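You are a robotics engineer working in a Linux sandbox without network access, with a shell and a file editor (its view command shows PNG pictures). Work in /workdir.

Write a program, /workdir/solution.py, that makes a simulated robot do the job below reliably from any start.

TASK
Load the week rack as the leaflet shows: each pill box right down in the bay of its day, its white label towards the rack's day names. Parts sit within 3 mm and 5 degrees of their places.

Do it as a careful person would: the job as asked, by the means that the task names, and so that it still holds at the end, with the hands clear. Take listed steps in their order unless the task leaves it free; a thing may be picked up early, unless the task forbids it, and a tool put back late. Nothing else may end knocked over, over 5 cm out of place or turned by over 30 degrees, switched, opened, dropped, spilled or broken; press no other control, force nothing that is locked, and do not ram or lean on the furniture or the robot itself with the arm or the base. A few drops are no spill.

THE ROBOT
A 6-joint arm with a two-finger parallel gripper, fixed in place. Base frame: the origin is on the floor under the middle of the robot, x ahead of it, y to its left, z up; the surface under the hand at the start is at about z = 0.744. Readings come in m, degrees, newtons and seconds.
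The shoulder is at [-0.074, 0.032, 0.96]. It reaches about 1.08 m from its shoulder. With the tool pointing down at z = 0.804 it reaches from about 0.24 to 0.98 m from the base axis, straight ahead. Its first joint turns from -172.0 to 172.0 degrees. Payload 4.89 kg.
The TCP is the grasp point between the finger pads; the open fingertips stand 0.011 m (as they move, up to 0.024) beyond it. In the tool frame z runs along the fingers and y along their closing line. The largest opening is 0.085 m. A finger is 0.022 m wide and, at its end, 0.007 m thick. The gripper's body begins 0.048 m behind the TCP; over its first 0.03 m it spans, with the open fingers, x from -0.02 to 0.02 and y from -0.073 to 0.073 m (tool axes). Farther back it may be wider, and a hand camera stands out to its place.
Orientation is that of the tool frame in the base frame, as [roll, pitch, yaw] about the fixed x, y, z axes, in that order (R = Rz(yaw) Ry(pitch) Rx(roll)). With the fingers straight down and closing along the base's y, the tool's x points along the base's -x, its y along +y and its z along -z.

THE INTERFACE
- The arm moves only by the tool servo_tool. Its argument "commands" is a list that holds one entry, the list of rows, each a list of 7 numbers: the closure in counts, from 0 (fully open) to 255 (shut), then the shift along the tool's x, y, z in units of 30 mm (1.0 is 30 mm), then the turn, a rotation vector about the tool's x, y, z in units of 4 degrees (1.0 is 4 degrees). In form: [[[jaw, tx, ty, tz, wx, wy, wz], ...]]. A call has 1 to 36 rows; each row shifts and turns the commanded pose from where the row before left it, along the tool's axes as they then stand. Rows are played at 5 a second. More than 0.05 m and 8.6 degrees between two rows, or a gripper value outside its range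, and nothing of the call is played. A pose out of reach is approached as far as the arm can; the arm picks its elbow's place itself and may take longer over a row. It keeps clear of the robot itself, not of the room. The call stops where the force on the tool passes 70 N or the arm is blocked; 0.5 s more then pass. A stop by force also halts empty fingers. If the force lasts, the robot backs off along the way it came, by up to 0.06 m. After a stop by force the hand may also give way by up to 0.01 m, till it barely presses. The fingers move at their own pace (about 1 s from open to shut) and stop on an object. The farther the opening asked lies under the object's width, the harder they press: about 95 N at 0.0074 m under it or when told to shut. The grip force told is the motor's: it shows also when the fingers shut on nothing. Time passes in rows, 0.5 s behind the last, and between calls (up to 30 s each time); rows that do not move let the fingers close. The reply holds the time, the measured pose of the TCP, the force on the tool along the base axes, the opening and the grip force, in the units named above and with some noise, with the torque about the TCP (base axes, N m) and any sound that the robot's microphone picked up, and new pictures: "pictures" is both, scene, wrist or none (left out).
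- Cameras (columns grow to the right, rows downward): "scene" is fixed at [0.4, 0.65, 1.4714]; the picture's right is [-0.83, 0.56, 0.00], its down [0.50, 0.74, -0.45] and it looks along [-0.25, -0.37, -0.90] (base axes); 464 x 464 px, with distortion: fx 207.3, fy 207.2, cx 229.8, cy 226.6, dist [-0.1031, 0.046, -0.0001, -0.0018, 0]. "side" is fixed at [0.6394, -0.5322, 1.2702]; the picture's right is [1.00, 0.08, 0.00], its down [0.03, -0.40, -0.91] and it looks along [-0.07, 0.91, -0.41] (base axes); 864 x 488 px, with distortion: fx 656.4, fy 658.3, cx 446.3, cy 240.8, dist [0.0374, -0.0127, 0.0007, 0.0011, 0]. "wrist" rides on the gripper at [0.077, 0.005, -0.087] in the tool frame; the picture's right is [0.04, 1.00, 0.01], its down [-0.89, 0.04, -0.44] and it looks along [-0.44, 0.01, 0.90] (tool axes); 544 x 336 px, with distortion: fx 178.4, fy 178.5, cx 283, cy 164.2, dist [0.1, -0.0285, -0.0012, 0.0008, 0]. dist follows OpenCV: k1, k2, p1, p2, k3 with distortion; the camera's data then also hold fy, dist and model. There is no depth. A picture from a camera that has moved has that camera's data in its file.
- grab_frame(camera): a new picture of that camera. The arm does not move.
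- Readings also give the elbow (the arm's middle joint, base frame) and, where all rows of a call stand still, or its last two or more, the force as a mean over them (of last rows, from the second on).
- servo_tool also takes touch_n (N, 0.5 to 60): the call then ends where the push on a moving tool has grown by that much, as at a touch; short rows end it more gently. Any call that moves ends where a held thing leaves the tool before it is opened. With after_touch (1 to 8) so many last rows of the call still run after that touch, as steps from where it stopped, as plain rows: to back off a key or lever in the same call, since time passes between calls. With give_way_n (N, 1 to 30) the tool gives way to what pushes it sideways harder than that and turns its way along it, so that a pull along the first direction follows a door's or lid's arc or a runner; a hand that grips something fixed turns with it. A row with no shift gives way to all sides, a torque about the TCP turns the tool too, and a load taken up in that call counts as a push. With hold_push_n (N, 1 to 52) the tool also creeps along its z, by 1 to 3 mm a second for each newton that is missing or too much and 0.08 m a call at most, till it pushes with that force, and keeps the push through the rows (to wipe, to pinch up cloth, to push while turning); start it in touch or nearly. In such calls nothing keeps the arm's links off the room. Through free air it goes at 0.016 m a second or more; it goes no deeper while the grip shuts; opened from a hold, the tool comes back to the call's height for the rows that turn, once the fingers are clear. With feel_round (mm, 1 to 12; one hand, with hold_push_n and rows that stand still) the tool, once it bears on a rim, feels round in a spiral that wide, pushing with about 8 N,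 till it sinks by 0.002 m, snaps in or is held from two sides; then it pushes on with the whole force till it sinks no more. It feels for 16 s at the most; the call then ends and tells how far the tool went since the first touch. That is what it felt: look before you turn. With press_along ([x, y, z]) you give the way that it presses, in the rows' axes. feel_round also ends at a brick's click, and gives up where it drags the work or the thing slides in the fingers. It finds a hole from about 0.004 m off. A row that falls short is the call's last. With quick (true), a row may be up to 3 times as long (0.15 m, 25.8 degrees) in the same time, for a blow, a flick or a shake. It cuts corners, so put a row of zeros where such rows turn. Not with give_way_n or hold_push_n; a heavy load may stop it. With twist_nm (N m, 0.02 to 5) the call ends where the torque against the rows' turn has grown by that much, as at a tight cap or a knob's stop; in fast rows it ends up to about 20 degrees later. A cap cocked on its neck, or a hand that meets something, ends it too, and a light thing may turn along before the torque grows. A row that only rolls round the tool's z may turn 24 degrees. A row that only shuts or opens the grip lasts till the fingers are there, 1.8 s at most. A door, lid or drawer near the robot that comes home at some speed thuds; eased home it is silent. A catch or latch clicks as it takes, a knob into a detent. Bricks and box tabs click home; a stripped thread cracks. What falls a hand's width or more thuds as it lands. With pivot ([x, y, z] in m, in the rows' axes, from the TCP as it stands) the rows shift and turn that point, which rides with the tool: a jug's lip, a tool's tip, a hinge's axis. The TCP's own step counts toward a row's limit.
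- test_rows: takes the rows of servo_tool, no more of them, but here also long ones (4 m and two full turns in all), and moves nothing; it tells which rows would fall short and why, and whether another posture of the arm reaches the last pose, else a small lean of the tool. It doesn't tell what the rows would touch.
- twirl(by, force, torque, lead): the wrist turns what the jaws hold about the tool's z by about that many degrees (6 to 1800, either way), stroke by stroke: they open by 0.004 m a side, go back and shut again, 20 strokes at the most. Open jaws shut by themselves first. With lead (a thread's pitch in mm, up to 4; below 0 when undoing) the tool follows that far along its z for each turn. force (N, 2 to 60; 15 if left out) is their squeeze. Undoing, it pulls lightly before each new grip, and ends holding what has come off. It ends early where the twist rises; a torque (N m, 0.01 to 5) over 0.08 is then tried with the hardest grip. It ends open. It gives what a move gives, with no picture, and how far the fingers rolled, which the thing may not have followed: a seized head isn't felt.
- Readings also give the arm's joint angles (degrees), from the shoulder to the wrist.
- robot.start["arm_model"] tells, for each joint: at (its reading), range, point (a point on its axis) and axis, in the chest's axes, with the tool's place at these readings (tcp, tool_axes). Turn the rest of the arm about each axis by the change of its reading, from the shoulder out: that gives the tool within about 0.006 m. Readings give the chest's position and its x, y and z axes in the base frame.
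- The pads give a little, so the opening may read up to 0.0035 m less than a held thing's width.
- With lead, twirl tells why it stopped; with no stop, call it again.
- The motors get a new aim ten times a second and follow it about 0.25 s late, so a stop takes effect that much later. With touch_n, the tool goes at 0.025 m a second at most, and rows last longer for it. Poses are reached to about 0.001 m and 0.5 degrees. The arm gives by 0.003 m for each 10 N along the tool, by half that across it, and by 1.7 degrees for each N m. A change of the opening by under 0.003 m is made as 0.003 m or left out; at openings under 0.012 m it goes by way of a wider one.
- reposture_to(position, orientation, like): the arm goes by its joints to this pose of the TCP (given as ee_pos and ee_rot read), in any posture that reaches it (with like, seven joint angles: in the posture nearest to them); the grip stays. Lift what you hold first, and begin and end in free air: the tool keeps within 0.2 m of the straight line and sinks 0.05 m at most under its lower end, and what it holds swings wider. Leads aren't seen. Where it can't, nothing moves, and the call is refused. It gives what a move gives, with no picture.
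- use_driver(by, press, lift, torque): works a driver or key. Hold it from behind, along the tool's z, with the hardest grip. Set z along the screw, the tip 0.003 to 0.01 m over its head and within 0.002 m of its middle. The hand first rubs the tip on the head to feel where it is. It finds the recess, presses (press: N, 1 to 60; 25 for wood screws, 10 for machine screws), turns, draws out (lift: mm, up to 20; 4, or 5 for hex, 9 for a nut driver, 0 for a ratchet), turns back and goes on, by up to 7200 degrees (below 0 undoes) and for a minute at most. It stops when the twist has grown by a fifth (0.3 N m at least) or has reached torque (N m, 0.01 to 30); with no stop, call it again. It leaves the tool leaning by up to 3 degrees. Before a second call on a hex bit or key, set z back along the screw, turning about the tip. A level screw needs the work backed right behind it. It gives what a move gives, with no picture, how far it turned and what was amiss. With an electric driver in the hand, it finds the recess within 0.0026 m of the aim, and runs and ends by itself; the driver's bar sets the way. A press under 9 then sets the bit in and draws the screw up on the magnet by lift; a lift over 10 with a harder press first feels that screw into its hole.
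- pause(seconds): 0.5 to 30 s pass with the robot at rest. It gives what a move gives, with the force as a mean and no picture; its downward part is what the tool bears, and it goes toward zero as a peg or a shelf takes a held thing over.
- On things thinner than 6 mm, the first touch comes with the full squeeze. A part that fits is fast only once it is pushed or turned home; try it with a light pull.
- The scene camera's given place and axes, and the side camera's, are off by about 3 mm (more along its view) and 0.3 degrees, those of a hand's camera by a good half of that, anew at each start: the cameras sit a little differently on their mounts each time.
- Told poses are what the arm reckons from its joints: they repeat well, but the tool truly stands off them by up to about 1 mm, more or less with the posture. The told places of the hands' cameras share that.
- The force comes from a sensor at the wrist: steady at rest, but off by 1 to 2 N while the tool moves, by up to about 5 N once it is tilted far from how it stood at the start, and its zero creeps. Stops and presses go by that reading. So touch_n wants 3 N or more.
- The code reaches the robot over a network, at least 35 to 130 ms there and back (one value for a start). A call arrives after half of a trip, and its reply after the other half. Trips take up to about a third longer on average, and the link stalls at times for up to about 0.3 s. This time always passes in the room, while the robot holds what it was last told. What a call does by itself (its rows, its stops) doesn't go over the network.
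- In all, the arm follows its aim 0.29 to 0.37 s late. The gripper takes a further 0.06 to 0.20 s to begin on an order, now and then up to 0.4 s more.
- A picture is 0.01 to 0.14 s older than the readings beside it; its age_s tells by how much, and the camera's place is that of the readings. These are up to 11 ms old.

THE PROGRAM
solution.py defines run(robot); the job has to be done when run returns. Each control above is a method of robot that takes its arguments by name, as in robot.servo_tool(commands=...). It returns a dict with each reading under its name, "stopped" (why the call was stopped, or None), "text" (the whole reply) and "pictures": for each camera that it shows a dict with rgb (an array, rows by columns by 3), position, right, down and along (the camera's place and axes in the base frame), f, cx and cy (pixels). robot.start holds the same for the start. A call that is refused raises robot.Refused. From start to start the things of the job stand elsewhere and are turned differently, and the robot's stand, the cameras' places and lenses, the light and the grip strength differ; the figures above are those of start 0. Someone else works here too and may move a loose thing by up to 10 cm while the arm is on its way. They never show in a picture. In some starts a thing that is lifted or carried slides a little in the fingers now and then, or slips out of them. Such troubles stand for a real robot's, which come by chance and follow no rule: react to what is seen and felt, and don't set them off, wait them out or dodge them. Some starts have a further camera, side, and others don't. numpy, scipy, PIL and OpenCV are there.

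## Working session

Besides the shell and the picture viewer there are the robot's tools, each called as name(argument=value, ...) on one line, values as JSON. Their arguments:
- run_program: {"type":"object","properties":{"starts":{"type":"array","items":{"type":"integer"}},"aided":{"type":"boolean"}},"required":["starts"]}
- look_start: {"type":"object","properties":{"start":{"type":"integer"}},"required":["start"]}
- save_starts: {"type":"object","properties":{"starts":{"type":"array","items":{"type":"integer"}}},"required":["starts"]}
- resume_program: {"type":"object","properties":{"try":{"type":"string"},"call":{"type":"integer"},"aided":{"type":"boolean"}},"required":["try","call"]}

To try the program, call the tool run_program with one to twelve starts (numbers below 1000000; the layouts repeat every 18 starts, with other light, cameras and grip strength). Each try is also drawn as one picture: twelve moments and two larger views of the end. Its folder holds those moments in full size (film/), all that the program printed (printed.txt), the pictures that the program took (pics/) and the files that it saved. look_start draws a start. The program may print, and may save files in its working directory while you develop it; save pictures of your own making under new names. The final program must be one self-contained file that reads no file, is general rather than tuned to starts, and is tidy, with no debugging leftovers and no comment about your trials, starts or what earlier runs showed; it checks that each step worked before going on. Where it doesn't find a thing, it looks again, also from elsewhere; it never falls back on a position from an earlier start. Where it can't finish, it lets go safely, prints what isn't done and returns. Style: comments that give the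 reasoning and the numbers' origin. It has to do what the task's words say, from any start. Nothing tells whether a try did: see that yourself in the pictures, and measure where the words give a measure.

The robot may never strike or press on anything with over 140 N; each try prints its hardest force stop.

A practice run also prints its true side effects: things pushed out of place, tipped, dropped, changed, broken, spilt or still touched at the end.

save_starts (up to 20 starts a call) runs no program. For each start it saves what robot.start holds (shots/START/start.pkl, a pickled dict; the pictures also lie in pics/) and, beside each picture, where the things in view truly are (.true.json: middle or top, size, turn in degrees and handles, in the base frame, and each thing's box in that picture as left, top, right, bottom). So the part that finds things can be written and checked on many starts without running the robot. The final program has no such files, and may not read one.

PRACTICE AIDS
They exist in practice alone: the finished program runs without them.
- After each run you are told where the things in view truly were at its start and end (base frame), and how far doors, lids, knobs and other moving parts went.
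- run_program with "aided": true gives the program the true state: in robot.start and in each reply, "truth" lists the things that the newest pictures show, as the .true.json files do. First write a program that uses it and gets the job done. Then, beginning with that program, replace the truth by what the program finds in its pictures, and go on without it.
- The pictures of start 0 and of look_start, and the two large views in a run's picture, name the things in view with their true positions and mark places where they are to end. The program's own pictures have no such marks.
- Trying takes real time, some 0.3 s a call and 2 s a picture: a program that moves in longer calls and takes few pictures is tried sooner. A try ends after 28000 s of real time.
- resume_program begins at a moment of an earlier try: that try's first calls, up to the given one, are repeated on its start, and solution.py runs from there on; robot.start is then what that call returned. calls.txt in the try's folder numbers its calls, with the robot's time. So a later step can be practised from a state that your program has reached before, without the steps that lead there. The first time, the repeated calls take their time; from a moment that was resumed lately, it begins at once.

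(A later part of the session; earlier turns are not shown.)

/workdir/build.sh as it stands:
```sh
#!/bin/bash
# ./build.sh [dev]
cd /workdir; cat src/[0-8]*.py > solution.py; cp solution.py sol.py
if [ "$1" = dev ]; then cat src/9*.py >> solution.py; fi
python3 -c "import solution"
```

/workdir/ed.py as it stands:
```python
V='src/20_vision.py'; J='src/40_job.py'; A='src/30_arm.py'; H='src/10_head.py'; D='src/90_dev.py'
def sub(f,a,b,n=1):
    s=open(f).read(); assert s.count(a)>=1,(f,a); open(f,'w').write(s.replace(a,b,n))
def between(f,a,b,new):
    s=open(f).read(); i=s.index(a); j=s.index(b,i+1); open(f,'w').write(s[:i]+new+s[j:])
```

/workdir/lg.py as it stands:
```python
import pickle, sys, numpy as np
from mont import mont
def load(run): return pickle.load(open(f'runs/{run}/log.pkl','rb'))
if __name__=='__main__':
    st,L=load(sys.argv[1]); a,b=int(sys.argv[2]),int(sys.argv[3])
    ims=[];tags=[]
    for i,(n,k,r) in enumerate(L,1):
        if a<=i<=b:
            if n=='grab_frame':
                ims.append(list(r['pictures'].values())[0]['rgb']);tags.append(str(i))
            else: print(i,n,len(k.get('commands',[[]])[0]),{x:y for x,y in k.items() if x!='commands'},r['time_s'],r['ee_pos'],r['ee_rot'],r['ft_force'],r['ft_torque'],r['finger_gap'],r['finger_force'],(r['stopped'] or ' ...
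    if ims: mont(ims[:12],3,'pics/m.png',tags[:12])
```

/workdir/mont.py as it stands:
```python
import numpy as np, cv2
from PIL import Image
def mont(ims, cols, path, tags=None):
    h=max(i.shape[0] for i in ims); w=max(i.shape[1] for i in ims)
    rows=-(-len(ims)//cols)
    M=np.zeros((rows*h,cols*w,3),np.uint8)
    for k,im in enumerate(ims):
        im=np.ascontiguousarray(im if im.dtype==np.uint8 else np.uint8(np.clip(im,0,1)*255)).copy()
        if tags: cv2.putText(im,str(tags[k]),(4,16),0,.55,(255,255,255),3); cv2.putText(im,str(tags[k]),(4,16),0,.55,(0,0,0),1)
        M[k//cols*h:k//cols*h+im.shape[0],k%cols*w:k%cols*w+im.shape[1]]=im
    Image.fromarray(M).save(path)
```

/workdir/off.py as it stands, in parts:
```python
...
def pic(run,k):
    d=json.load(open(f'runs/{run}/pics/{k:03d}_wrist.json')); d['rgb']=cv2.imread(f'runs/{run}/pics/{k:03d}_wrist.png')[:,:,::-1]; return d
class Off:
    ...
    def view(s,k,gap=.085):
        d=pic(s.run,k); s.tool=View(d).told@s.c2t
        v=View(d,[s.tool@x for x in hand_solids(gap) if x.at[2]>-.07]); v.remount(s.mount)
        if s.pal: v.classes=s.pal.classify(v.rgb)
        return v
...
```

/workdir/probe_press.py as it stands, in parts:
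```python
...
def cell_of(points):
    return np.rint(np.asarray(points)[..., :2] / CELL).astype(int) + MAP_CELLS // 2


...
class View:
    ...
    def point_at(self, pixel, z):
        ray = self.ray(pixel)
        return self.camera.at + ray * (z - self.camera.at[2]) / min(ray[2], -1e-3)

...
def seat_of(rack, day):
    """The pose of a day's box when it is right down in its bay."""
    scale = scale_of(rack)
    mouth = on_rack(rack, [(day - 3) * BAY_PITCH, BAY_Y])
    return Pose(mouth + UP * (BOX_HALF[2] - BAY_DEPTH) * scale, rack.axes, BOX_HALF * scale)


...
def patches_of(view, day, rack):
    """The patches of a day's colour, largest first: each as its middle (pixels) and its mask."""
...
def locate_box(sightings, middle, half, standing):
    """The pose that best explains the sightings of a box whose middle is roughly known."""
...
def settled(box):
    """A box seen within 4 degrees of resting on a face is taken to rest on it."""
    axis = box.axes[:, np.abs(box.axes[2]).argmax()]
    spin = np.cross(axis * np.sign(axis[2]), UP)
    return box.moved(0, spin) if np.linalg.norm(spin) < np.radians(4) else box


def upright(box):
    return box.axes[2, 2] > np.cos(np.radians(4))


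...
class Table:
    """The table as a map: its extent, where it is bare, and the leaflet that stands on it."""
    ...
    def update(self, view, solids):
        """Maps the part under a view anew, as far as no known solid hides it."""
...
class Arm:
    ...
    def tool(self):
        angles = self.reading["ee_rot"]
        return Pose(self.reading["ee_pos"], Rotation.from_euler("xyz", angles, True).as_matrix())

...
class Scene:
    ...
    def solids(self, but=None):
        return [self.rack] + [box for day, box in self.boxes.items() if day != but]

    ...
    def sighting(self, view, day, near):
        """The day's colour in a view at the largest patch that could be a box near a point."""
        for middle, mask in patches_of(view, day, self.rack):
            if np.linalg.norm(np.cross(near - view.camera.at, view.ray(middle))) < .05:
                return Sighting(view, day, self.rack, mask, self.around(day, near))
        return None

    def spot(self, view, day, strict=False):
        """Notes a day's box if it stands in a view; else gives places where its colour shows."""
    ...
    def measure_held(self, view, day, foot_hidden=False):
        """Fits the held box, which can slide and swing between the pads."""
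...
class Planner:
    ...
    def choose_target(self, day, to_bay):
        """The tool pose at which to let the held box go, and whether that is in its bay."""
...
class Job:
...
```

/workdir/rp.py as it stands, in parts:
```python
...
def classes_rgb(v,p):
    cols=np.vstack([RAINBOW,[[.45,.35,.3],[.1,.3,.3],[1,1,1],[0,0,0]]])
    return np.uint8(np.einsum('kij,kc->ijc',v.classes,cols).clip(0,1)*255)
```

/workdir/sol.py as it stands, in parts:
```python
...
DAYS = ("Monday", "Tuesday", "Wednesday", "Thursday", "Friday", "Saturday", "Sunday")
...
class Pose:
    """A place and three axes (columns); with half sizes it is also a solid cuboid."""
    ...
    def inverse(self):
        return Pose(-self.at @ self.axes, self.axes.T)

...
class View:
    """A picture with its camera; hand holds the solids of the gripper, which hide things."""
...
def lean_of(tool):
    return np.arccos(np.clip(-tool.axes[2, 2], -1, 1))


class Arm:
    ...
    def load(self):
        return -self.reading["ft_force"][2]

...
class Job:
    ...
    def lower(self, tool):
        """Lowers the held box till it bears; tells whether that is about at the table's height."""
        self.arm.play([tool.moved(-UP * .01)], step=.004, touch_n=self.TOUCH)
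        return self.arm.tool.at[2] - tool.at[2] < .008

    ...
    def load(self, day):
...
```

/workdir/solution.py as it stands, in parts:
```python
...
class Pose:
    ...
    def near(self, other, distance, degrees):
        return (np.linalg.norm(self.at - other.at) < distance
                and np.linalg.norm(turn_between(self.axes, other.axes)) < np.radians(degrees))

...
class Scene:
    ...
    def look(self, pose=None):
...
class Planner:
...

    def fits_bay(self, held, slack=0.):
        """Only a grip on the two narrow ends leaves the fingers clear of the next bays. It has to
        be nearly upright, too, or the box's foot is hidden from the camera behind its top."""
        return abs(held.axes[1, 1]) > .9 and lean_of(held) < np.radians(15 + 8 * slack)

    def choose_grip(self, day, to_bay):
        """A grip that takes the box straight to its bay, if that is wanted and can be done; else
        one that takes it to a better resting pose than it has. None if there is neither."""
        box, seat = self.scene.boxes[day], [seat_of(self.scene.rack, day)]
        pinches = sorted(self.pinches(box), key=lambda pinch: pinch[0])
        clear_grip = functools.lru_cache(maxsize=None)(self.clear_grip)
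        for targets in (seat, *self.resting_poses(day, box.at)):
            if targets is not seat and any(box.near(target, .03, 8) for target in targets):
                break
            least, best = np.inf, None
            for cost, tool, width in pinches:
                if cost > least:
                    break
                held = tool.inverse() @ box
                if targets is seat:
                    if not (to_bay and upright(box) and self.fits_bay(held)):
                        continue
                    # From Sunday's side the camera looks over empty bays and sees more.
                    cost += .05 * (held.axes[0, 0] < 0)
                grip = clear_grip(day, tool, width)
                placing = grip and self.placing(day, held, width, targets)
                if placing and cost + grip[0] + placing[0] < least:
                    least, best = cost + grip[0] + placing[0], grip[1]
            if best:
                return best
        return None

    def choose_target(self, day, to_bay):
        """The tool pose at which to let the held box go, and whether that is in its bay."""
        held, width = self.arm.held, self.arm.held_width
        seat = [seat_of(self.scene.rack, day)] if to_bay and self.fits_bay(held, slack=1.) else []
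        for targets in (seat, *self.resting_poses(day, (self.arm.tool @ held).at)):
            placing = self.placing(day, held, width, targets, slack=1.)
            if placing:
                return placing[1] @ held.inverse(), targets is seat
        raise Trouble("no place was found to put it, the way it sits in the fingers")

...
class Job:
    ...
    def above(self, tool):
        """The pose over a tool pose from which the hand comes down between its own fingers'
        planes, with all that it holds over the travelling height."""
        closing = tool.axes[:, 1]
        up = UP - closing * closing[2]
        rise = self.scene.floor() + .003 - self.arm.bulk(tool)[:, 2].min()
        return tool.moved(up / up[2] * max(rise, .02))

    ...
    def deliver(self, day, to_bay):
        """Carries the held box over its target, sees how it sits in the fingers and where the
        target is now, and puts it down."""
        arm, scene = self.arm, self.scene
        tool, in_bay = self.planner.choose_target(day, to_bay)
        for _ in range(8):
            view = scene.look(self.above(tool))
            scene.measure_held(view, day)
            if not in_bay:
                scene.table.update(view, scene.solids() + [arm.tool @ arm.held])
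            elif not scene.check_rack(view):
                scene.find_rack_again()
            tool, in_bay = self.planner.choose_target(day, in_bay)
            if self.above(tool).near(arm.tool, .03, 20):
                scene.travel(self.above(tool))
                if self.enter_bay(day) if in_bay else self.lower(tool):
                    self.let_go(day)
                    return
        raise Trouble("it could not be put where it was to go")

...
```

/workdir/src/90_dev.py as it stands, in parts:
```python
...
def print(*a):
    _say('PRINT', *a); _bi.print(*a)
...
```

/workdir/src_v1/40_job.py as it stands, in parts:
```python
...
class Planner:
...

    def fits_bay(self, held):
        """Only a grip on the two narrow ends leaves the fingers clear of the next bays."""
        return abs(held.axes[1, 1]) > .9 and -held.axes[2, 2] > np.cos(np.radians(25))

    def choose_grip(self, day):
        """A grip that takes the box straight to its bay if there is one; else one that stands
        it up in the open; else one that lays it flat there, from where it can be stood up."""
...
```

View /workdir/pics/m.png

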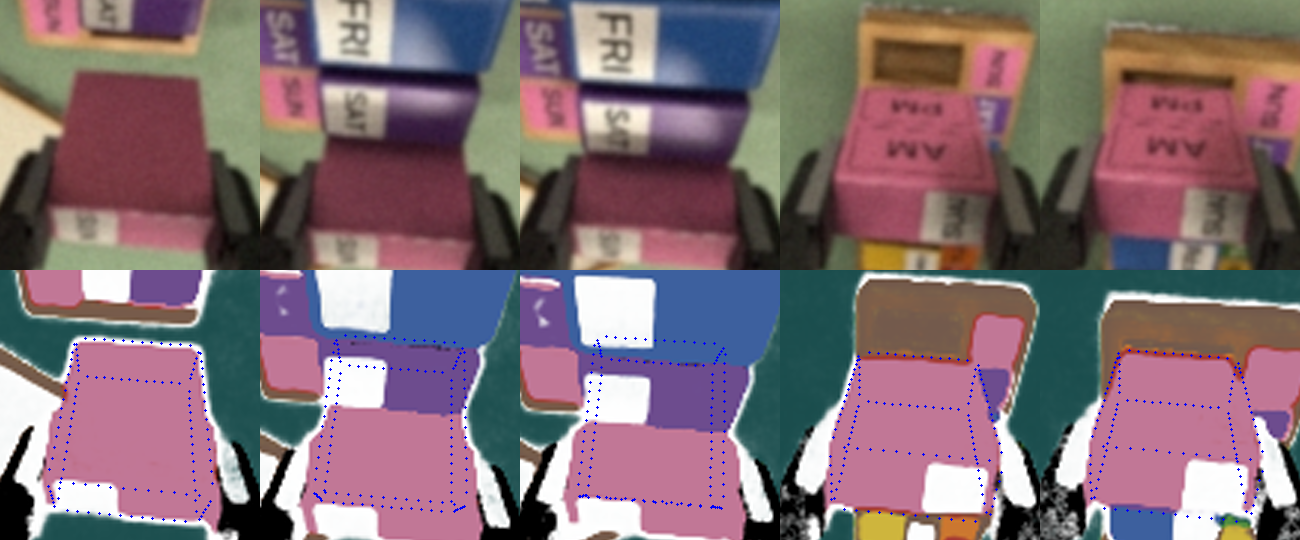

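```bash
cd /workdir && cat > t_lean.py <<'EOF'
import glob,re,numpy as np,collections
from lg import load
from sol import *
T=collections.defaultdict(list)
for f in sorted(glob.glob('runs/*/log.pkl')):
    run=f.split('/')[1]
    if run<'013': continue
    st,L=load(run)
    for m in re.finditer(r'\[(\d+)\] enter_bay (\d) -> True <([^|]*)',open(f'runs/{run}/dev.txt').read()):
        i,d=int(m[1]),int(m[2]); r=L[i-1][2]
        lean=np.degrees(lean_of(Pose([0,0,0],Rotation.from_euler('xyz',r['ee_rot'],True).as_matrix())))
        g=next((x[2] for x in L[i:] if x[0]=='grab_frame'),{})
        t=[t for t in g.get('truth',[]) if t['name'].startswith(DAYS[d].lower())]; k=[t for t in g.get('truth',[]) if t['name']=='week rack']
        if t and k: T[int(round(lean/6))*6].append((t[0]['tilt'],round((t[0]['centre'][2]-k[0]['centre'][2])*1000-22)))
for k in sorted(T): print(k,len(T[k]),'tilts',np.bincount([int(t) for t,p in T[k]]),'proud>10:',[(t,p) for t,p in T[k] if p>10][:40])
EOF
python3 t_lean.py; python3 - <<'EOF'
# lean of the tool in the picture taken after entering, for the two other jams
from off import *
for run,st in (('022_start112',112),):
    s=pickle.load(open(f'shots/{st}/start.pkl','rb')); c2t=View(pic(run,0)).told.inverse()@Pose(s['ee_pos'],Rotation.from_euler('xyz',s['ee_rot'],True).as_matrix())
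    for f in sorted(glob.glob(f'runs/{run}/pics/*_wrist.png'))[-7:]:
        k=int(f.split('/')[-1][:3]); t=View(pic(run,k)).told@c2t; print(k,t.at.round(3),round(np.degrees(lean_of(t))))
EOF
grep -h "enter_bay\|press .* False" runs/017_start105/dev.txt runs/021_start105/dev.txt | cut -c1-90 | head -24
```

```text
217 [0.283 0.703 0.86 ] 0
231 [0.022 0.958 0.842] 18
238 [0.256 0.702 0.88 ] 18
241 [0.256 0.702 0.837] 18
244 [0.258 0.703 0.828] 18
250 [0.253 0.702 0.87 ] 0
270 [0.342 0.678 0.866] 0
[36] enter_bay 0 -> True <-0.5 0.3 13.9|0.3 0.0 0.1>
[65] enter_bay 1 -> True <0.1 0.5 15.4|0.3 -0.0 0.0>
[95] enter_bay 2 -> True <-0.4 0.8 0.1|0.5 0.1 0.2>
[120] enter_bay 3 -> True <-0.2 0.5 -0.1|0.1 -0.1 -0.0>
[145] enter_bay 4 -> True <-0.1 0.4 16.3|0.2 0.2 -0.0>
[176] enter_bay 5 -> True <-0.3 0.4 -0.3|0.4 0.2 -0.2>
[201] enter_bay 6 -> True <-0.1 0.5 -0.0|0.4 0.3 -0.1>Traceback (most recent call last):
  File "/workdir/t_lean.py", line 11, in <module>
    lean=np.degrees(lean_of(Pose([0,0,0],Rotation.from_euler('xyz',r['ee_rot'],True).as_matrix())))
                                                                   ~^^^^^^^^^^
KeyError: 'ee_rot'
grep: runs/017_start105/dev.txt: No such file or directory
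```

```bash
cd /workdir && sed -i "s/r=L\[i-1\]\[2\]/r=next(x[2] for x in L[i-1::-1] if 'ee_rot' in x[2])/" t_lean.py && python3 t_lean.py
```

```text
0 237 tilts [154  68  13   1   1] proud>10: [(0, 14), (0, 17), (0, 15), (0, 16), (1, 14), (0, 13), (1, 14), (1, 13), (4, 12), (1, 13), (0, 16), (1, 17), (0, 14), (1, 20), (1, 20), (1, 17), (2, 18), (0, 17), (1, 16), (1, 16), (0, 18), (2, 20), (2, 20), (0, 17), (1, 17), (1, 17), (2, 17), (1, 17), (3, 17), (2, 16), (1, 16), (0, 14), (0, 16), (1, 17), (0, 14), (2, 16), (0, 14), (0, 14)]
6 17 tilts [11  4  1  1] proud>10: [(1, 17), (1, 17)]
12 2 tilts [1 1] proud>10: []
18 3 tilts [2 1] proud>10: []
```

```bash
cd /workdir && python3 - <<'EOF'
from ed import *
between(J,'    def fits_bay(self, held, slack=0.):','    def choose_grip(','''    def fits_bay(self, held):
        """Only a grip on the two narrow ends leaves the fingers clear of the next bays. It has to
        be nearly upright, too, or the box is hard to measure and may go in cocked."""
        return abs(held.axes[1, 1]) > .9 and lean_of(held) < np.radians(15)

''')
sub(J,'self.fits_bay(held, slack=1.)','self.fits_bay(held)')
EOF
./build.sh; cp solution.py final_v4.py; awk 'length>100' solution.py; md5sum solution.py; diff final_v3.py solution.py
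```

```text
b4263b3118e612af90cbca8324d9bcc9  solution.py
1394c1394
<     def fits_bay(self, held, slack=0.):
---
>     def fits_bay(self, held):
1396,1397c1396,1397
<         be nearly upright, too, or the box's foot is hidden from the camera behind its top."""
<         return abs(held.axes[1, 1]) > .9 and lean_of(held) < np.radians(15 + 8 * slack)
---
>         be nearly upright, too, or the box is hard to measure and may go in cocked."""
>         return abs(held.axes[1, 1]) > .9 and lean_of(held) < np.radians(15)
1429c1429
<         seat = [seat_of(self.scene.rack, day)] if to_bay and self.fits_bay(held, slack=1.) else []
---
>         seat = [seat_of(self.scene.rack, day)] if to_bay and self.fits_bay(held) else []
```

run_program(starts=[112,135,136,137,138,139,140,141,142,143,144,145])

```text
start 112: the program ran to its end; ended at 579 s after 277 calls; force stops 0; side effects: none; picture: runs/029_start112/film.png
truly, at the start (base frame, m): week rack middle [0.339, 0.719, 0.762], turned -178.0 degrees; monday pill box middle [0.781, 0.457, 0.78], turned 119.0 degrees; tuesday pill box middle [0.669, 0.418, 0.78], turned 172.0 degrees; wednesday pill box middle [0.176, 0.854, 0.78], turned 150.0 degrees; thursday pill box middle [0.515, 0.595, 0.775], turned 24.0 degrees; friday pill box middle [0.087, 0.779, 0.78], turned -31.0 degrees; saturday pill box middle [0.046, 0.824, 0.78], turned 67.0 degrees; sunday pill box middle [0.018, 0.96, 0.775], turned 122.0 degrees
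truly, at the end (base frame, m): week rack middle [0.337, 0.719, 0.762], turned -178.0 degrees; monday pill box middle [0.425, 0.709, 0.784], turned -178.0 degrees; tuesday pill box middle [0.396, 0.708, 0.784], turned -177.0 degrees; wednesday pill box middle [0.367, 0.707, 0.784], turned -177.0 degrees; thursday pill box middle [0.338, 0.706, 0.784], turned -177.0 degrees; friday pill box middle [0.309, 0.704, 0.784], turned -177.0 degrees; saturday pill box middle [0.28, 0.703, 0.784], turned -178.0 degrees; sunday pill box middle [0.25, 0.702, 0.784], turned -177.0 degrees; pill box tray middle [0.089, 0.836, 0.753], turned -39.0 degrees; pill rack leaflet middle [0.48, 0.958, 0.88], turned -31.0 degrees
Sunday's box: it slipped out of the fingers
All seven boxes are right down in their bays.

start 135: the program ran to its end; ended at 426 s after 211 calls; force stops 0; side effects: none; picture: runs/029_start135/film.png
truly, at the start (base frame, m): week rack middle [0.575, 0.443, 0.764], turned 54.0 degrees; monday pill box middle [0.371, 0.867, 0.783], turned 36.0 degrees; tuesday pill box middle [0.746, 0.221, 0.783], turned 53.0 degrees; wednesday pill box middle [0.51, 0.692, 0.777], turned -159.0 degrees; thursday pill box middle [0.732, 0.408, 0.777], turned -175.0 degrees; friday pill box middle [0.323, 0.838, 0.783], turned -60.0 degrees; saturday pill box middle [0.848, 0.321, 0.783], turned 21.0 degrees; sunday pill box middle [0.426, 0.794, 0.783], turned 162.0 degrees; chemist tray middle [0.809, 0.241, 0.755], turned -56.0 degrees
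truly, at the end (base frame, m): week rack middle [0.575, 0.443, 0.764], turned 54.0 degrees; monday pill box middle [0.511, 0.377, 0.786], turned 55.0 degrees; tuesday pill box middle [0.529, 0.402, 0.786], turned 54.0 degrees; wednesday pill box middle [0.546, 0.427, 0.786], turned 54.0 degrees; thursday pill box middle [0.564, 0.451, 0.786], turned 55.0 degrees; friday pill box middle [0.582, 0.476, 0.786], turned 54.0 degrees; saturday pill box middle [0.599, 0.501, 0.786], turned 54.0 degrees; sunday pill box middle [0.617, 0.526, 0.786], turned 54.0 degrees; chemist tray middle [0.809, 0.241, 0.755], turned -56.0 degrees
Sunday's box: it slipped out of the fingers
All seven boxes are right down in their bays.

start 136: the program ran to its end; ended at 429 s after 214 calls; force stops 0; side effects: none; picture: runs/029_start136/film.png
truly, at the start (base frame, m): week rack middle [0.503, 0.664, 0.758], turned -166.0 degrees; monday pill box middle [0.892, 0.367, 0.772], turned -63.0 degrees; tuesday pill box middle [0.31, 0.847, 0.777], turned 43.0 degrees; wednesday pill box middle [0.298, 0.771, 0.777], turned 49.0 degrees; thursday pill box middle [0.227, 0.842, 0.777], turned 178.0 degrees; friday pill box middle [0.318, 0.689, 0.772], turned 85.0 degrees; saturday pill box middle [0.653, 0.47, 0.777], turned -156.0 degrees; sunday pill box middle [0.765, 0.492, 0.777], turned -123.0 degrees
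truly, at the end (base frame, m): week rack middle [0.503, 0.664, 0.758], turned -166.0 degrees; monday pill box middle [0.591, 0.672, 0.78], turned -166.0 degrees; tuesday pill box middle [0.563, 0.665, 0.78], turned -166.0 degrees; wednesday pill box middle [0.534, 0.658, 0.78], turned -166.0 degrees; thursday pill box middle [0.506, 0.651, 0.78], turned -166.0 degrees; friday pill box middle [0.478, 0.644, 0.78], turned -166.0 degrees; saturday pill box middle [0.45, 0.637, 0.78], turned -166.0 degrees; sunday pill box middle [0.421, 0.63, 0.78], turned -167.0 degrees; chemist tray middle [0.699, 0.469, 0.75], turned -52.0 degrees; pill box tray middle [0.262, 0.82, 0.75], turned -89.0 degrees; pill rack leaflet middle [0.743, 0.781, 0.876], turned -51.0 degrees
truly, parts that move: white card box left lid wing turns from 90 (shut) to 0 (open) degrees: 0 at the start, 0 to 0 on the way, 0 at the end
All seven boxes are right down in their bays.

start 137: the program ran to its end; ended at 539 s after 250 calls; force stops 0; side effects: none; picture: runs/029_start137/film.png
truly, at the start (base frame, m): week rack middle [0.642, 0.578, 0.764], turned 39.0 degrees; monday pill box middle [0.428, 0.806, 0.783], turned 64.0 degrees; tuesday pill box middle [0.852, 0.207, 0.783], turned -124.0 degrees; wednesday pill box middle [0.498, 0.754, 0.783], turned -102.0 degrees; thursday pill box middle [0.783, 0.276, 0.783], turned -118.0 degrees; friday pill box middle [0.532, 0.658, 0.778], turned -75.0 degrees; saturday pill box middle [0.74, 0.236, 0.783], turned -59.0 degrees; sunday pill box middle [0.515, 0.81, 0.783], turned -34.0 degrees
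truly, at the end (base frame, m): week rack middle [0.642, 0.578, 0.764], turned 39.0 degrees; monday pill box middle [0.562, 0.531, 0.787], turned 39.0 degrees; tuesday pill box middle [0.586, 0.551, 0.787], turned 40.0 degrees; wednesday pill box middle [0.61, 0.57, 0.787], turned 39.0 degrees; thursday pill box middle [0.634, 0.589, 0.787], turned 39.0 degrees; friday pill box middle [0.657, 0.609, 0.787], turned 39.0 degrees; saturday pill box middle [0.681, 0.628, 0.787], turned 39.0 degrees; sunday pill box middle [0.705, 0.647, 0.787], turned 39.0 degrees; pill box tray middle [0.45, 0.78, 0.755], turned -66.0 degrees; pill rack leaflet middle [0.879, 0.687, 0.881], turned -58.0 degrees; chemist tray middle [0.806, 0.237, 0.755], turned -69.0 degrees
Thursday's box: it slipped out of the fingers
All seven boxes are right down in their bays.

start 138: the program ran to its end; ended at 464 s after 238 calls; force stops 0; side effects: none; picture: runs/029_start138/film.png
truly, at the start (base frame, m): week rack middle [0.544, 0.614, 0.755], turned -26.0 degrees; monday pill box middle [0.909, 0.346, 0.769], turned 57.0 degrees; tuesday pill box middle [0.339, 0.842, 0.774], turned -76.0 degrees; wednesday pill box middle [0.49, 0.798, 0.769], turned 95.0 degrees; thursday pill box middle [0.456, 0.886, 0.774], turned 109.0 degrees; friday pill box middle [0.441, 0.747, 0.769], turned 118.0 degrees; saturday pill box middle [0.787, 0.483, 0.774], turned -173.0 degrees; sunday pill box middle [0.71, 0.379, 0.774], turned 55.0 degrees
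truly, at the end (base frame, m): week rack middle [0.544, 0.614, 0.755], turned -26.0 degrees; monday pill box middle [0.469, 0.667, 0.778], turned -26.0 degrees; tuesday pill box middle [0.496, 0.653, 0.778], turned -26.0 degrees; wednesday pill box middle [0.524, 0.64, 0.778], turned -26.0 degrees; thursday pill box middle [0.551, 0.627, 0.778], turned -26.0 degrees; friday pill box middle [0.578, 0.613, 0.778], turned -26.0 degrees; saturday pill box middle [0.605, 0.6, 0.778], turned -26.0 degrees; sunday pill box middle [0.632, 0.587, 0.778], turned -26.0 degrees; chemist tray middle [0.723, 0.424, 0.746], turned -71.0 degrees; pill rack leaflet middle [0.8, 0.755, 0.872], turned -54.0 degrees
All seven boxes are right down in their bays.

start 139: the program ran to its end; ended at 625 s after 296 calls; force stops 0; side effects: none; picture: runs/029_start139/film.png
truly, at the start (base frame, m): week rack middle [0.495, 0.675, 0.765], turned -107.0 degrees; monday pill box middle [0.799, 0.523, 0.784], turned -171.0 degrees; tuesday pill box middle [0.66, 0.494, 0.784], turned -80.0 degrees; wednesday pill box middle [0.417, 0.893, 0.778], turned 54.0 degrees; thursday pill box middle [0.206, 0.891, 0.784], turned 102.0 degrees; friday pill box middle [0.346, 0.818, 0.778], turned 57.0 degrees; saturday pill box middle [0.744, 0.572, 0.784], turned -161.0 degrees; sunday pill box middle [0.252, 0.995, 0.784], turned 177.0 degrees
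truly, at the end (base frame, m): week rack middle [0.495, 0.675, 0.765], turned -107.0 degrees; monday pill box middle [0.534, 0.759, 0.787], turned -107.0 degrees; tuesday pill box middle [0.526, 0.73, 0.787], turned -106.0 degrees; wednesday pill box middle [0.517, 0.701, 0.787], turned -106.0 degrees; thursday pill box middle [0.508, 0.672, 0.787], turned -106.0 degrees; friday pill box middle [0.5, 0.642, 0.787], turned -107.0 degrees; saturday pill box middle [0.491, 0.613, 0.787], turned -107.0 degrees; sunday pill box middle [0.482, 0.584, 0.787], turned -106.0 degrees; chemist tray middle [0.709, 0.533, 0.756], turned -78.0 degrees; pill rack leaflet middle [0.744, 0.851, 0.882], turned -40.0 degrees
Wednesday's box: it slipped out of the fingers
Thursday's box: it slipped out of the fingers
Thursday's box: it slipped out of the fingers
Saturday's box: it slipped out of the fingers
All seven boxes are right down in their bays.

start 140: the program ran to its end; ended at 438 s after 227 calls; force stops 0; side effects: none; picture: runs/029_start140/film.png
truly, at the start (base frame, m): week rack middle [0.404, 0.636, 0.764], turned -6.0 degrees; monday pill box middle [0.759, 0.508, 0.778], turned -126.0 degrees; tuesday pill box middle [0.238, 0.829, 0.783], turned -157.0 degrees; wednesday pill box middle [0.304, 0.875, 0.783], turned 127.0 degrees; thursday pill box middle [0.617, 0.583, 0.778], turned -119.0 degrees; friday pill box middle [0.187, 0.876, 0.783], turned -70.0 degrees; saturday pill box middle [0.578, 0.396, 0.783], turned -78.0 degrees; sunday pill box middle [0.267, 0.959, 0.783], turned -2.0 degrees
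truly, at the end (base frame, m): week rack middle [0.404, 0.637, 0.764], turned -6.0 degrees; monday pill box middle [0.315, 0.661, 0.787], turned -6.0 degrees; tuesday pill box middle [0.346, 0.657, 0.787], turned -7.0 degrees; wednesday pill box middle [0.376, 0.654, 0.787], turned -6.0 degrees; thursday pill box middle [0.406, 0.651, 0.787], turned -7.0 degrees; friday pill box middle [0.437, 0.648, 0.787], turned -6.0 degrees; saturday pill box middle [0.467, 0.644, 0.787], turned -7.0 degrees; sunday pill box middle [0.497, 0.641, 0.787], turned -7.0 degrees; chemist tray middle [0.626, 0.392, 0.755], turned -41.0 degrees; pill rack leaflet middle [0.648, 0.798, 0.881], turned -27.0 degrees; pill box tray middle [0.266, 0.885, 0.755], turned -62.0 degrees
All seven boxes are right down in their bays.

start 141: the program ran to its end; ended at 401 s after 211 calls; force stops 0; side effects: none; picture: runs/029_start141/film.png
truly, at the start (base frame, m): week rack middle [0.507, 0.517, 0.762], turned -53.0 degrees; monday pill box middle [0.743, 0.359, 0.781], turned 137.0 degrees; tuesday pill box middle [0.662, 0.281, 0.781], turned -95.0 degrees; wednesday pill box middle [0.346, 0.659, 0.781], turned 178.0 degrees; thursday pill box middle [0.263, 0.7, 0.781], turned -110.0 degrees; friday pill box middle [0.373, 0.724, 0.781], turned 179.0 degrees; saturday pill box middle [0.688, 0.392, 0.781], turned 163.0 degrees; sunday pill box middle [0.345, 0.925, 0.776], turned -124.0 degrees; chemist tray middle [0.7, 0.348, 0.753], turned -52.0 degrees
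truly, at the end (base frame, m): week rack middle [0.507, 0.516, 0.762], turned -53.0 degrees; monday pill box middle [0.464, 0.597, 0.785], turned -52.0 degrees; tuesday pill box middle [0.482, 0.573, 0.785], turned -53.0 degrees; wednesday pill box middle [0.5, 0.549, 0.785], turned -54.0 degrees; thursday pill box middle [0.518, 0.525, 0.785], turned -54.0 degrees; friday pill box middle [0.536, 0.501, 0.785], turned -53.0 degrees; saturday pill box middle [0.554, 0.477, 0.785], turned -53.0 degrees; sunday pill box middle [0.572, 0.453, 0.785], turned -52.0 degrees; chemist tray middle [0.7, 0.348, 0.753], turned -52.0 degrees; pill box tray middle [0.305, 0.712, 0.753], turned -32.0 degrees; pill rack leaflet middle [0.732, 0.697, 0.879], turned -45.0 degrees
All seven boxes are right down in their bays.

start 142: the program ran to its end; ended at 459 s after 228 calls; force stops 0; side effects: none; picture: runs/029_start142/film.png
truly, at the start (base frame, m): week rack middle [0.353, 0.753, 0.756], turned -113.0 degrees; monday pill box middle [0.199, 0.923, 0.775], turned 78.0 degrees; tuesday pill box middle [0.646, 0.512, 0.775], turned -33.0 degrees; wednesday pill box middle [0.182, 0.859, 0.775], turned -171.0 degrees; thursday pill box middle [0.593, 0.651, 0.77], turned -55.0 degrees; friday pill box middle [0.127, 0.993, 0.775], turned 58.0 degrees; saturday pill box middle [0.046, 0.876, 0.775], turned 28.0 degrees; sunday pill box middle [0.758, 0.476, 0.775], turned -172.0 degrees; chemist tray middle [0.682, 0.498, 0.747], turned -58.0 degrees
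truly, at the end (base frame, m): week rack middle [0.353, 0.753, 0.756], turned -113.0 degrees; monday pill box middle [0.4, 0.83, 0.778], turned -113.0 degrees; tuesday pill box middle [0.389, 0.803, 0.778], turned -113.0 degrees; wednesday pill box middle [0.377, 0.775, 0.778], turned -113.0 degrees; thursday pill box middle [0.366, 0.748, 0.778], turned -113.0 degrees; friday pill box middle [0.354, 0.72, 0.778], turned -112.0 degrees; saturday pill box middle [0.343, 0.693, 0.778], turned -113.0 degrees; sunday pill box middle [0.332, 0.665, 0.778], turned -112.0 degrees; pill box tray middle [0.136, 0.917, 0.747], turned -24.0 degrees; pill rack leaflet middle [0.623, 0.895, 0.874], turned -32.0 degrees
All seven boxes are right down in their bays.

start 143: the program ran to its end; ended at 388 s after 202 calls; force stops 0; side effects: none; picture: runs/029_start143/film.png
truly, at the start (base frame, m): week rack middle [0.396, 0.604, 0.755], turned 83.0 degrees; monday pill box middle [0.704, 0.491, 0.774], turned 17.0 degrees; tuesday pill box middle [0.048, 0.794, 0.774], turned 133.0 degrees; wednesday pill box middle [0.296, 0.851, 0.769], turned -53.0 degrees; thursday pill box middle [0.599, 0.487, 0.774], turned -126.0 degrees; friday pill box middle [0.16, 0.794, 0.774], turned 109.0 degrees; saturday pill box middle [0.107, 0.907, 0.774], turned -140.0 degrees; sunday pill box middle [0.64, 0.401, 0.774], turned 161.0 degrees
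truly, at the end (base frame, m): week rack middle [0.396, 0.605, 0.755], turned 83.0 degrees; monday pill box middle [0.372, 0.52, 0.777], turned 82.0 degrees; tuesday pill box middle [0.376, 0.549, 0.777], turned 83.0 degrees; wednesday pill box middle [0.38, 0.578, 0.777], turned 83.0 degrees; thursday pill box middle [0.383, 0.607, 0.777], turned 82.0 degrees; friday pill box middle [0.387, 0.635, 0.777], turned 82.0 degrees; saturday pill box middle [0.39, 0.664, 0.777], turned 83.0 degrees; sunday pill box middle [0.394, 0.693, 0.777], turned 82.0 degrees; chemist tray middle [0.639, 0.459, 0.747], turned -33.0 degrees
All seven boxes are right down in their bays.

start 144: the program ran to its end; ended at 730 s after 316 calls; force stops 0; side effects: none; picture: runs/029_start144/film.png
truly, at the start (base frame, m): week rack middle [0.584, 0.381, 0.76], turned -148.0 degrees; monday pill box middle [0.905, 0.137, 0.774], turned 123.0 degrees; tuesday pill box middle [0.43, 0.716, 0.779], turned -97.0 degrees; wednesday pill box middle [0.492, 0.612, 0.774], turned -49.0 degrees; thursday pill box middle [0.411, 0.62, 0.779], turned -178.0 degrees; friday pill box middle [0.816, 0.265, 0.779], turned 38.0 degrees; saturday pill box middle [0.33, 0.682, 0.779], turned 21.0 degrees; sunday pill box middle [0.704, 0.139, 0.779], turned -96.0 degrees; chemist tray middle [0.733, 0.216, 0.751], turned -37.0 degrees
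truly, at the end (base frame, m): week rack middle [0.584, 0.381, 0.76], turned -148.0 degrees; monday pill box middle [0.67, 0.418, 0.783], turned -147.0 degrees; tuesday pill box middle [0.644, 0.402, 0.783], turned -148.0 degrees; wednesday pill box middle [0.618, 0.385, 0.783], turned -148.0 degrees; thursday pill box middle [0.592, 0.369, 0.783], turned -148.0 degrees; friday pill box middle [0.566, 0.352, 0.783], turned -148.0 degrees; saturday pill box middle [0.54, 0.336, 0.783], turned -148.0 degrees; sunday pill box middle [0.514, 0.32, 0.783], turned -148.0 degrees; chemist tray middle [0.733, 0.216, 0.751], turned -37.0 degrees
Thursday's box: it slipped out of the fingers
Thursday's box: it could not be put where it was to go
Thursday's box: it does not show where it was
Thursday's box: it slipped out of the fingers
All seven boxes are right down in their bays.

start 145: the program ran to its end; ended at 704 s after 321 calls; force stops 0; side effects: none; picture: runs/029_start145/film.png
truly, at the start (base frame, m): week rack middle [0.572, 0.452, 0.761], turned 118.0 degrees; monday pill box middle [0.374, 0.766, 0.78], turned 114.0 degrees; tuesday pill box middle [0.793, 0.248, 0.78], turned 89.0 degrees; wednesday pill box middle [0.469, 0.799, 0.78], turned 80.0 degrees; thursday pill box middle [0.734, 0.286, 0.78], turned 104.0 degrees; friday pill box middle [0.658, 0.214, 0.78], turned 173.0 degrees; saturday pill box middle [0.416, 0.738, 0.78], turned -62.0 degrees; sunday pill box middle [0.343, 0.846, 0.78], turned -27.0 degrees
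truly, at the end (base frame, m): week rack middle [0.572, 0.452, 0.761], turned 117.0 degrees; monday pill box middle [0.602, 0.364, 0.784], turned 117.0 degrees; tuesday pill box middle [0.588, 0.391, 0.784], turned 117.0 degrees; wednesday pill box middle [0.574, 0.418, 0.784], turned 117.0 degrees; thursday pill box middle [0.56, 0.446, 0.784], turned 118.0 degrees; friday pill box middle [0.546, 0.473, 0.784], turned 118.0 degrees; saturday pill box middle [0.532, 0.5, 0.784], turned 117.0 degrees; sunday pill box middle [0.518, 0.527, 0.784], turned 118.0 degrees; chemist tray middle [0.724, 0.244, 0.752], turned -62.0 degrees; pill rack leaflet middle [0.777, 0.666, 0.878], turned -61.0 degrees
Tuesday's box: it slipped out of the fingers
Wednesday's box: it slipped out of the fingers
Sunday's box: it slipped out of the fingers
Sunday's box: it slipped out of the fingers
Sunday's box: it slipped out of the fingers
All seven boxes are right down in their bays.
```

```bash
cd /workdir && python3 - <<'EOF'
import glob,cv2,numpy as np
fs=sorted(glob.glob('runs/029_start144/pics/*_wrist.png')); print([int(f.split('/')[-1][:3]) for f in fs])
ims=[]
for f in fs[27:63]:
    im=cv2.resize(cv2.imread(f),(256,158),interpolation=cv2.INTER_AREA); cv2.putText(im,f.split('/')[-1][:3],(3,16),0,.6,(0,255,255),2); ims.append(im)
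cv2.imwrite('pics/m.png',np.vstack([np.hstack(ims[i:i+6]) for i in range(0,len(ims),6)]))
EOF
```

```text
[0, 2, 5, 9, 12, 14, 17, 20, 24, 27, 29, 32, 34, 37, 45, 48, 52, 58, 69, 77, 80, 84, 90, 100, 107, 111, 114, 120, 129, 140, 142, 144, 148, 151, 153, 156, 158, 165, 168, 170, 172, 175, 177, 179, 181, 188, 190, 193, 195, 197, 201, 203, 205, 209, 212, 214, 216, 219, 221, 231, 233, 235, 237, 240, 242, 249, 255, 262, 265, 268, 273, 282, 288, 292, 295, 300, 310, 317, 320, 323, 329, 337, 343, 346, 350, 355, 363]
```

View /workdir/pics/m.png

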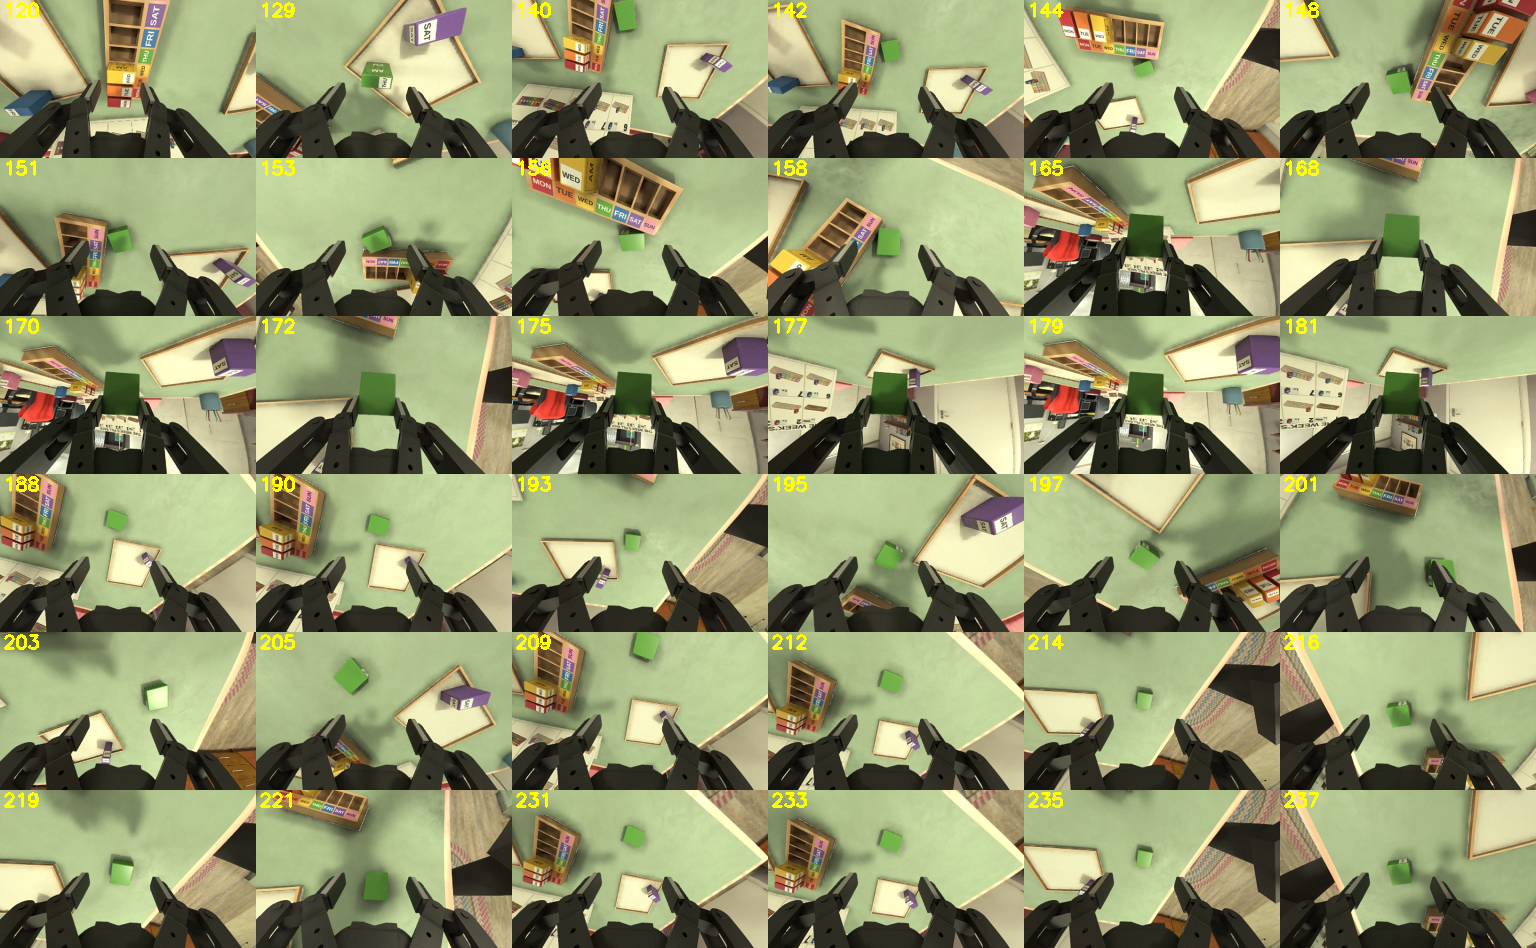

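save_starts(starts=[144])

```text
shots/144: start.pkl, pics/000_scene.true.json, pics/000_wrist.true.json, pics/000_side.true.json
```

```bash
cd /workdir && cat > t_144.py <<'EOF'
from off import *
from mont import mont
np.set_printoptions(precision=3,suppress=True)
o=Off('029_start144',144)
class R: start=pickle.load(open('shots/144/start.pkl','rb'))
j=Job(R); S=j.scene; arm=j.arm; S.rack=o.rack; S.palette=o.pal; S.mount=o.mount
vs=[o.view(k) for k in (24,27,29)]; S.table=Table(vs,S.rack)
for v,d in itertools.product(vs[::-1],range(4,7)):
    if d not in S.boxes: S.spot(v,d)
S.boxes.update({d:seat_of(o.rack,d) for d in range(3)})
vs=[o.view(k) for k in (142,144,148,151,153)]
place=vs[0].point_at(patches_of(vs[0],3,S.rack)[0][0],S.table.z+.013)
sg=[s for s in (S.sighting(v,3,place) for v in vs) if s]; f=locate_box(sg,place,S.box_half,False); S.boxes[3]=settled(f.pose)
for v in vs: S.table.update(v,S.solids())
g=j.planner.choose_grip(3,True); arm.held=g.tool.inverse()@S.boxes.pop(3); arm.held_width=g.width
A=[];B=[]
for k in (165,168,170,172,175,177,179,181):
    v=o.view(k,g.width); arm.reading=dict(ee_pos=o.tool.at,ee_rot=Rotation.from_matrix(o.tool.axes).as_euler('xyz',True),finger_gap=g.width)
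    S.measure_held(v,3); S.table.update(v,S.solids()+[arm.tool@arm.held])
    t=j.planner.choose_target(3,False)[0]; b=t@arm.held; print(k,(arm.tool@arm.held).at,'->',b.at,round(np.degrees(lean_of(t))),upright(b))
    c=cell_of(np.array([.42,.45])); im=np.uint8(S.table.bare[...,None]*[255,255,255]); q=cell_of(b.at); im[q[1]-1:q[1]+2,q[0]-1:q[0]+2]=(255,0,0)
    A.append(cv2.resize(im[c[1]-45:c[1]+45,c[0]-60:c[0]+60],(240,180),interpolation=0)); B.append(cv2.resize(classes_rgb(v,0),(240,148)))
mont(A[:6]+B[:6],6,'pics/m.png')
EOF
python3 t_144.py
```

```text
165 [0.431 0.48  0.858] -> [0.515 0.57  0.758] 32 False
168 [0.375 0.496 0.846] -> [0.55  0.555 0.775] 46 True
170 [0.377 0.496 0.859] -> [0.55  0.555 0.775] 54 True
172 [0.375 0.495 0.846] -> [0.55  0.555 0.775] 48 True
175 [0.378 0.496 0.859] -> [0.55  0.555 0.775] 53 True
177 [0.376 0.494 0.861] -> [0.55  0.555 0.775] 48 True
179 [0.374 0.495 0.861] -> [0.55  0.555 0.775] 53 True
181 [0.375 0.494 0.86 ] -> [0.55  0.555 0.775] 46 True
```

View /workdir/pics/m.png

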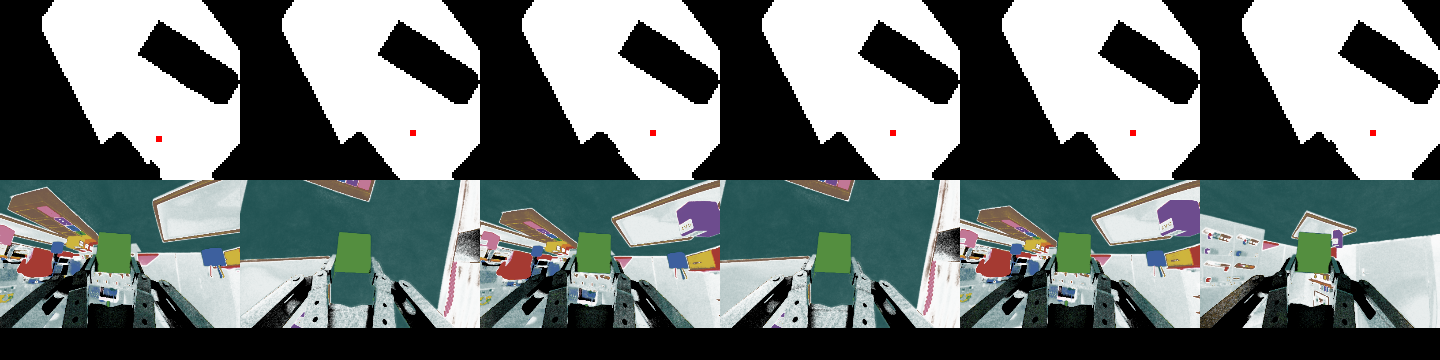

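```bash
cd /workdir && python3 - <<'EOF'
from ed import *
sub(J,'''        for _ in range(8):
            view = scene.look(self.above(tool))''','''        for looks in range(1, 9):
            view = scene.look(self.above(tool))''')
sub(J,'''            if self.above(tool).near(arm.tool, .03, 20):
''','''            # A resting pose needs no exact aim; more looks would only waver between equal ones.
            if self.above(tool).near(arm.tool, .03, 20) or (looks > 1 and not in_bay):
''')
EOF
./build.sh; cp solution.py final_v5.py; awk 'length>100' solution.py; md5sum solution.py
```

```text
93381680ff6b7f933804a54499bac5e3  solution.py
```

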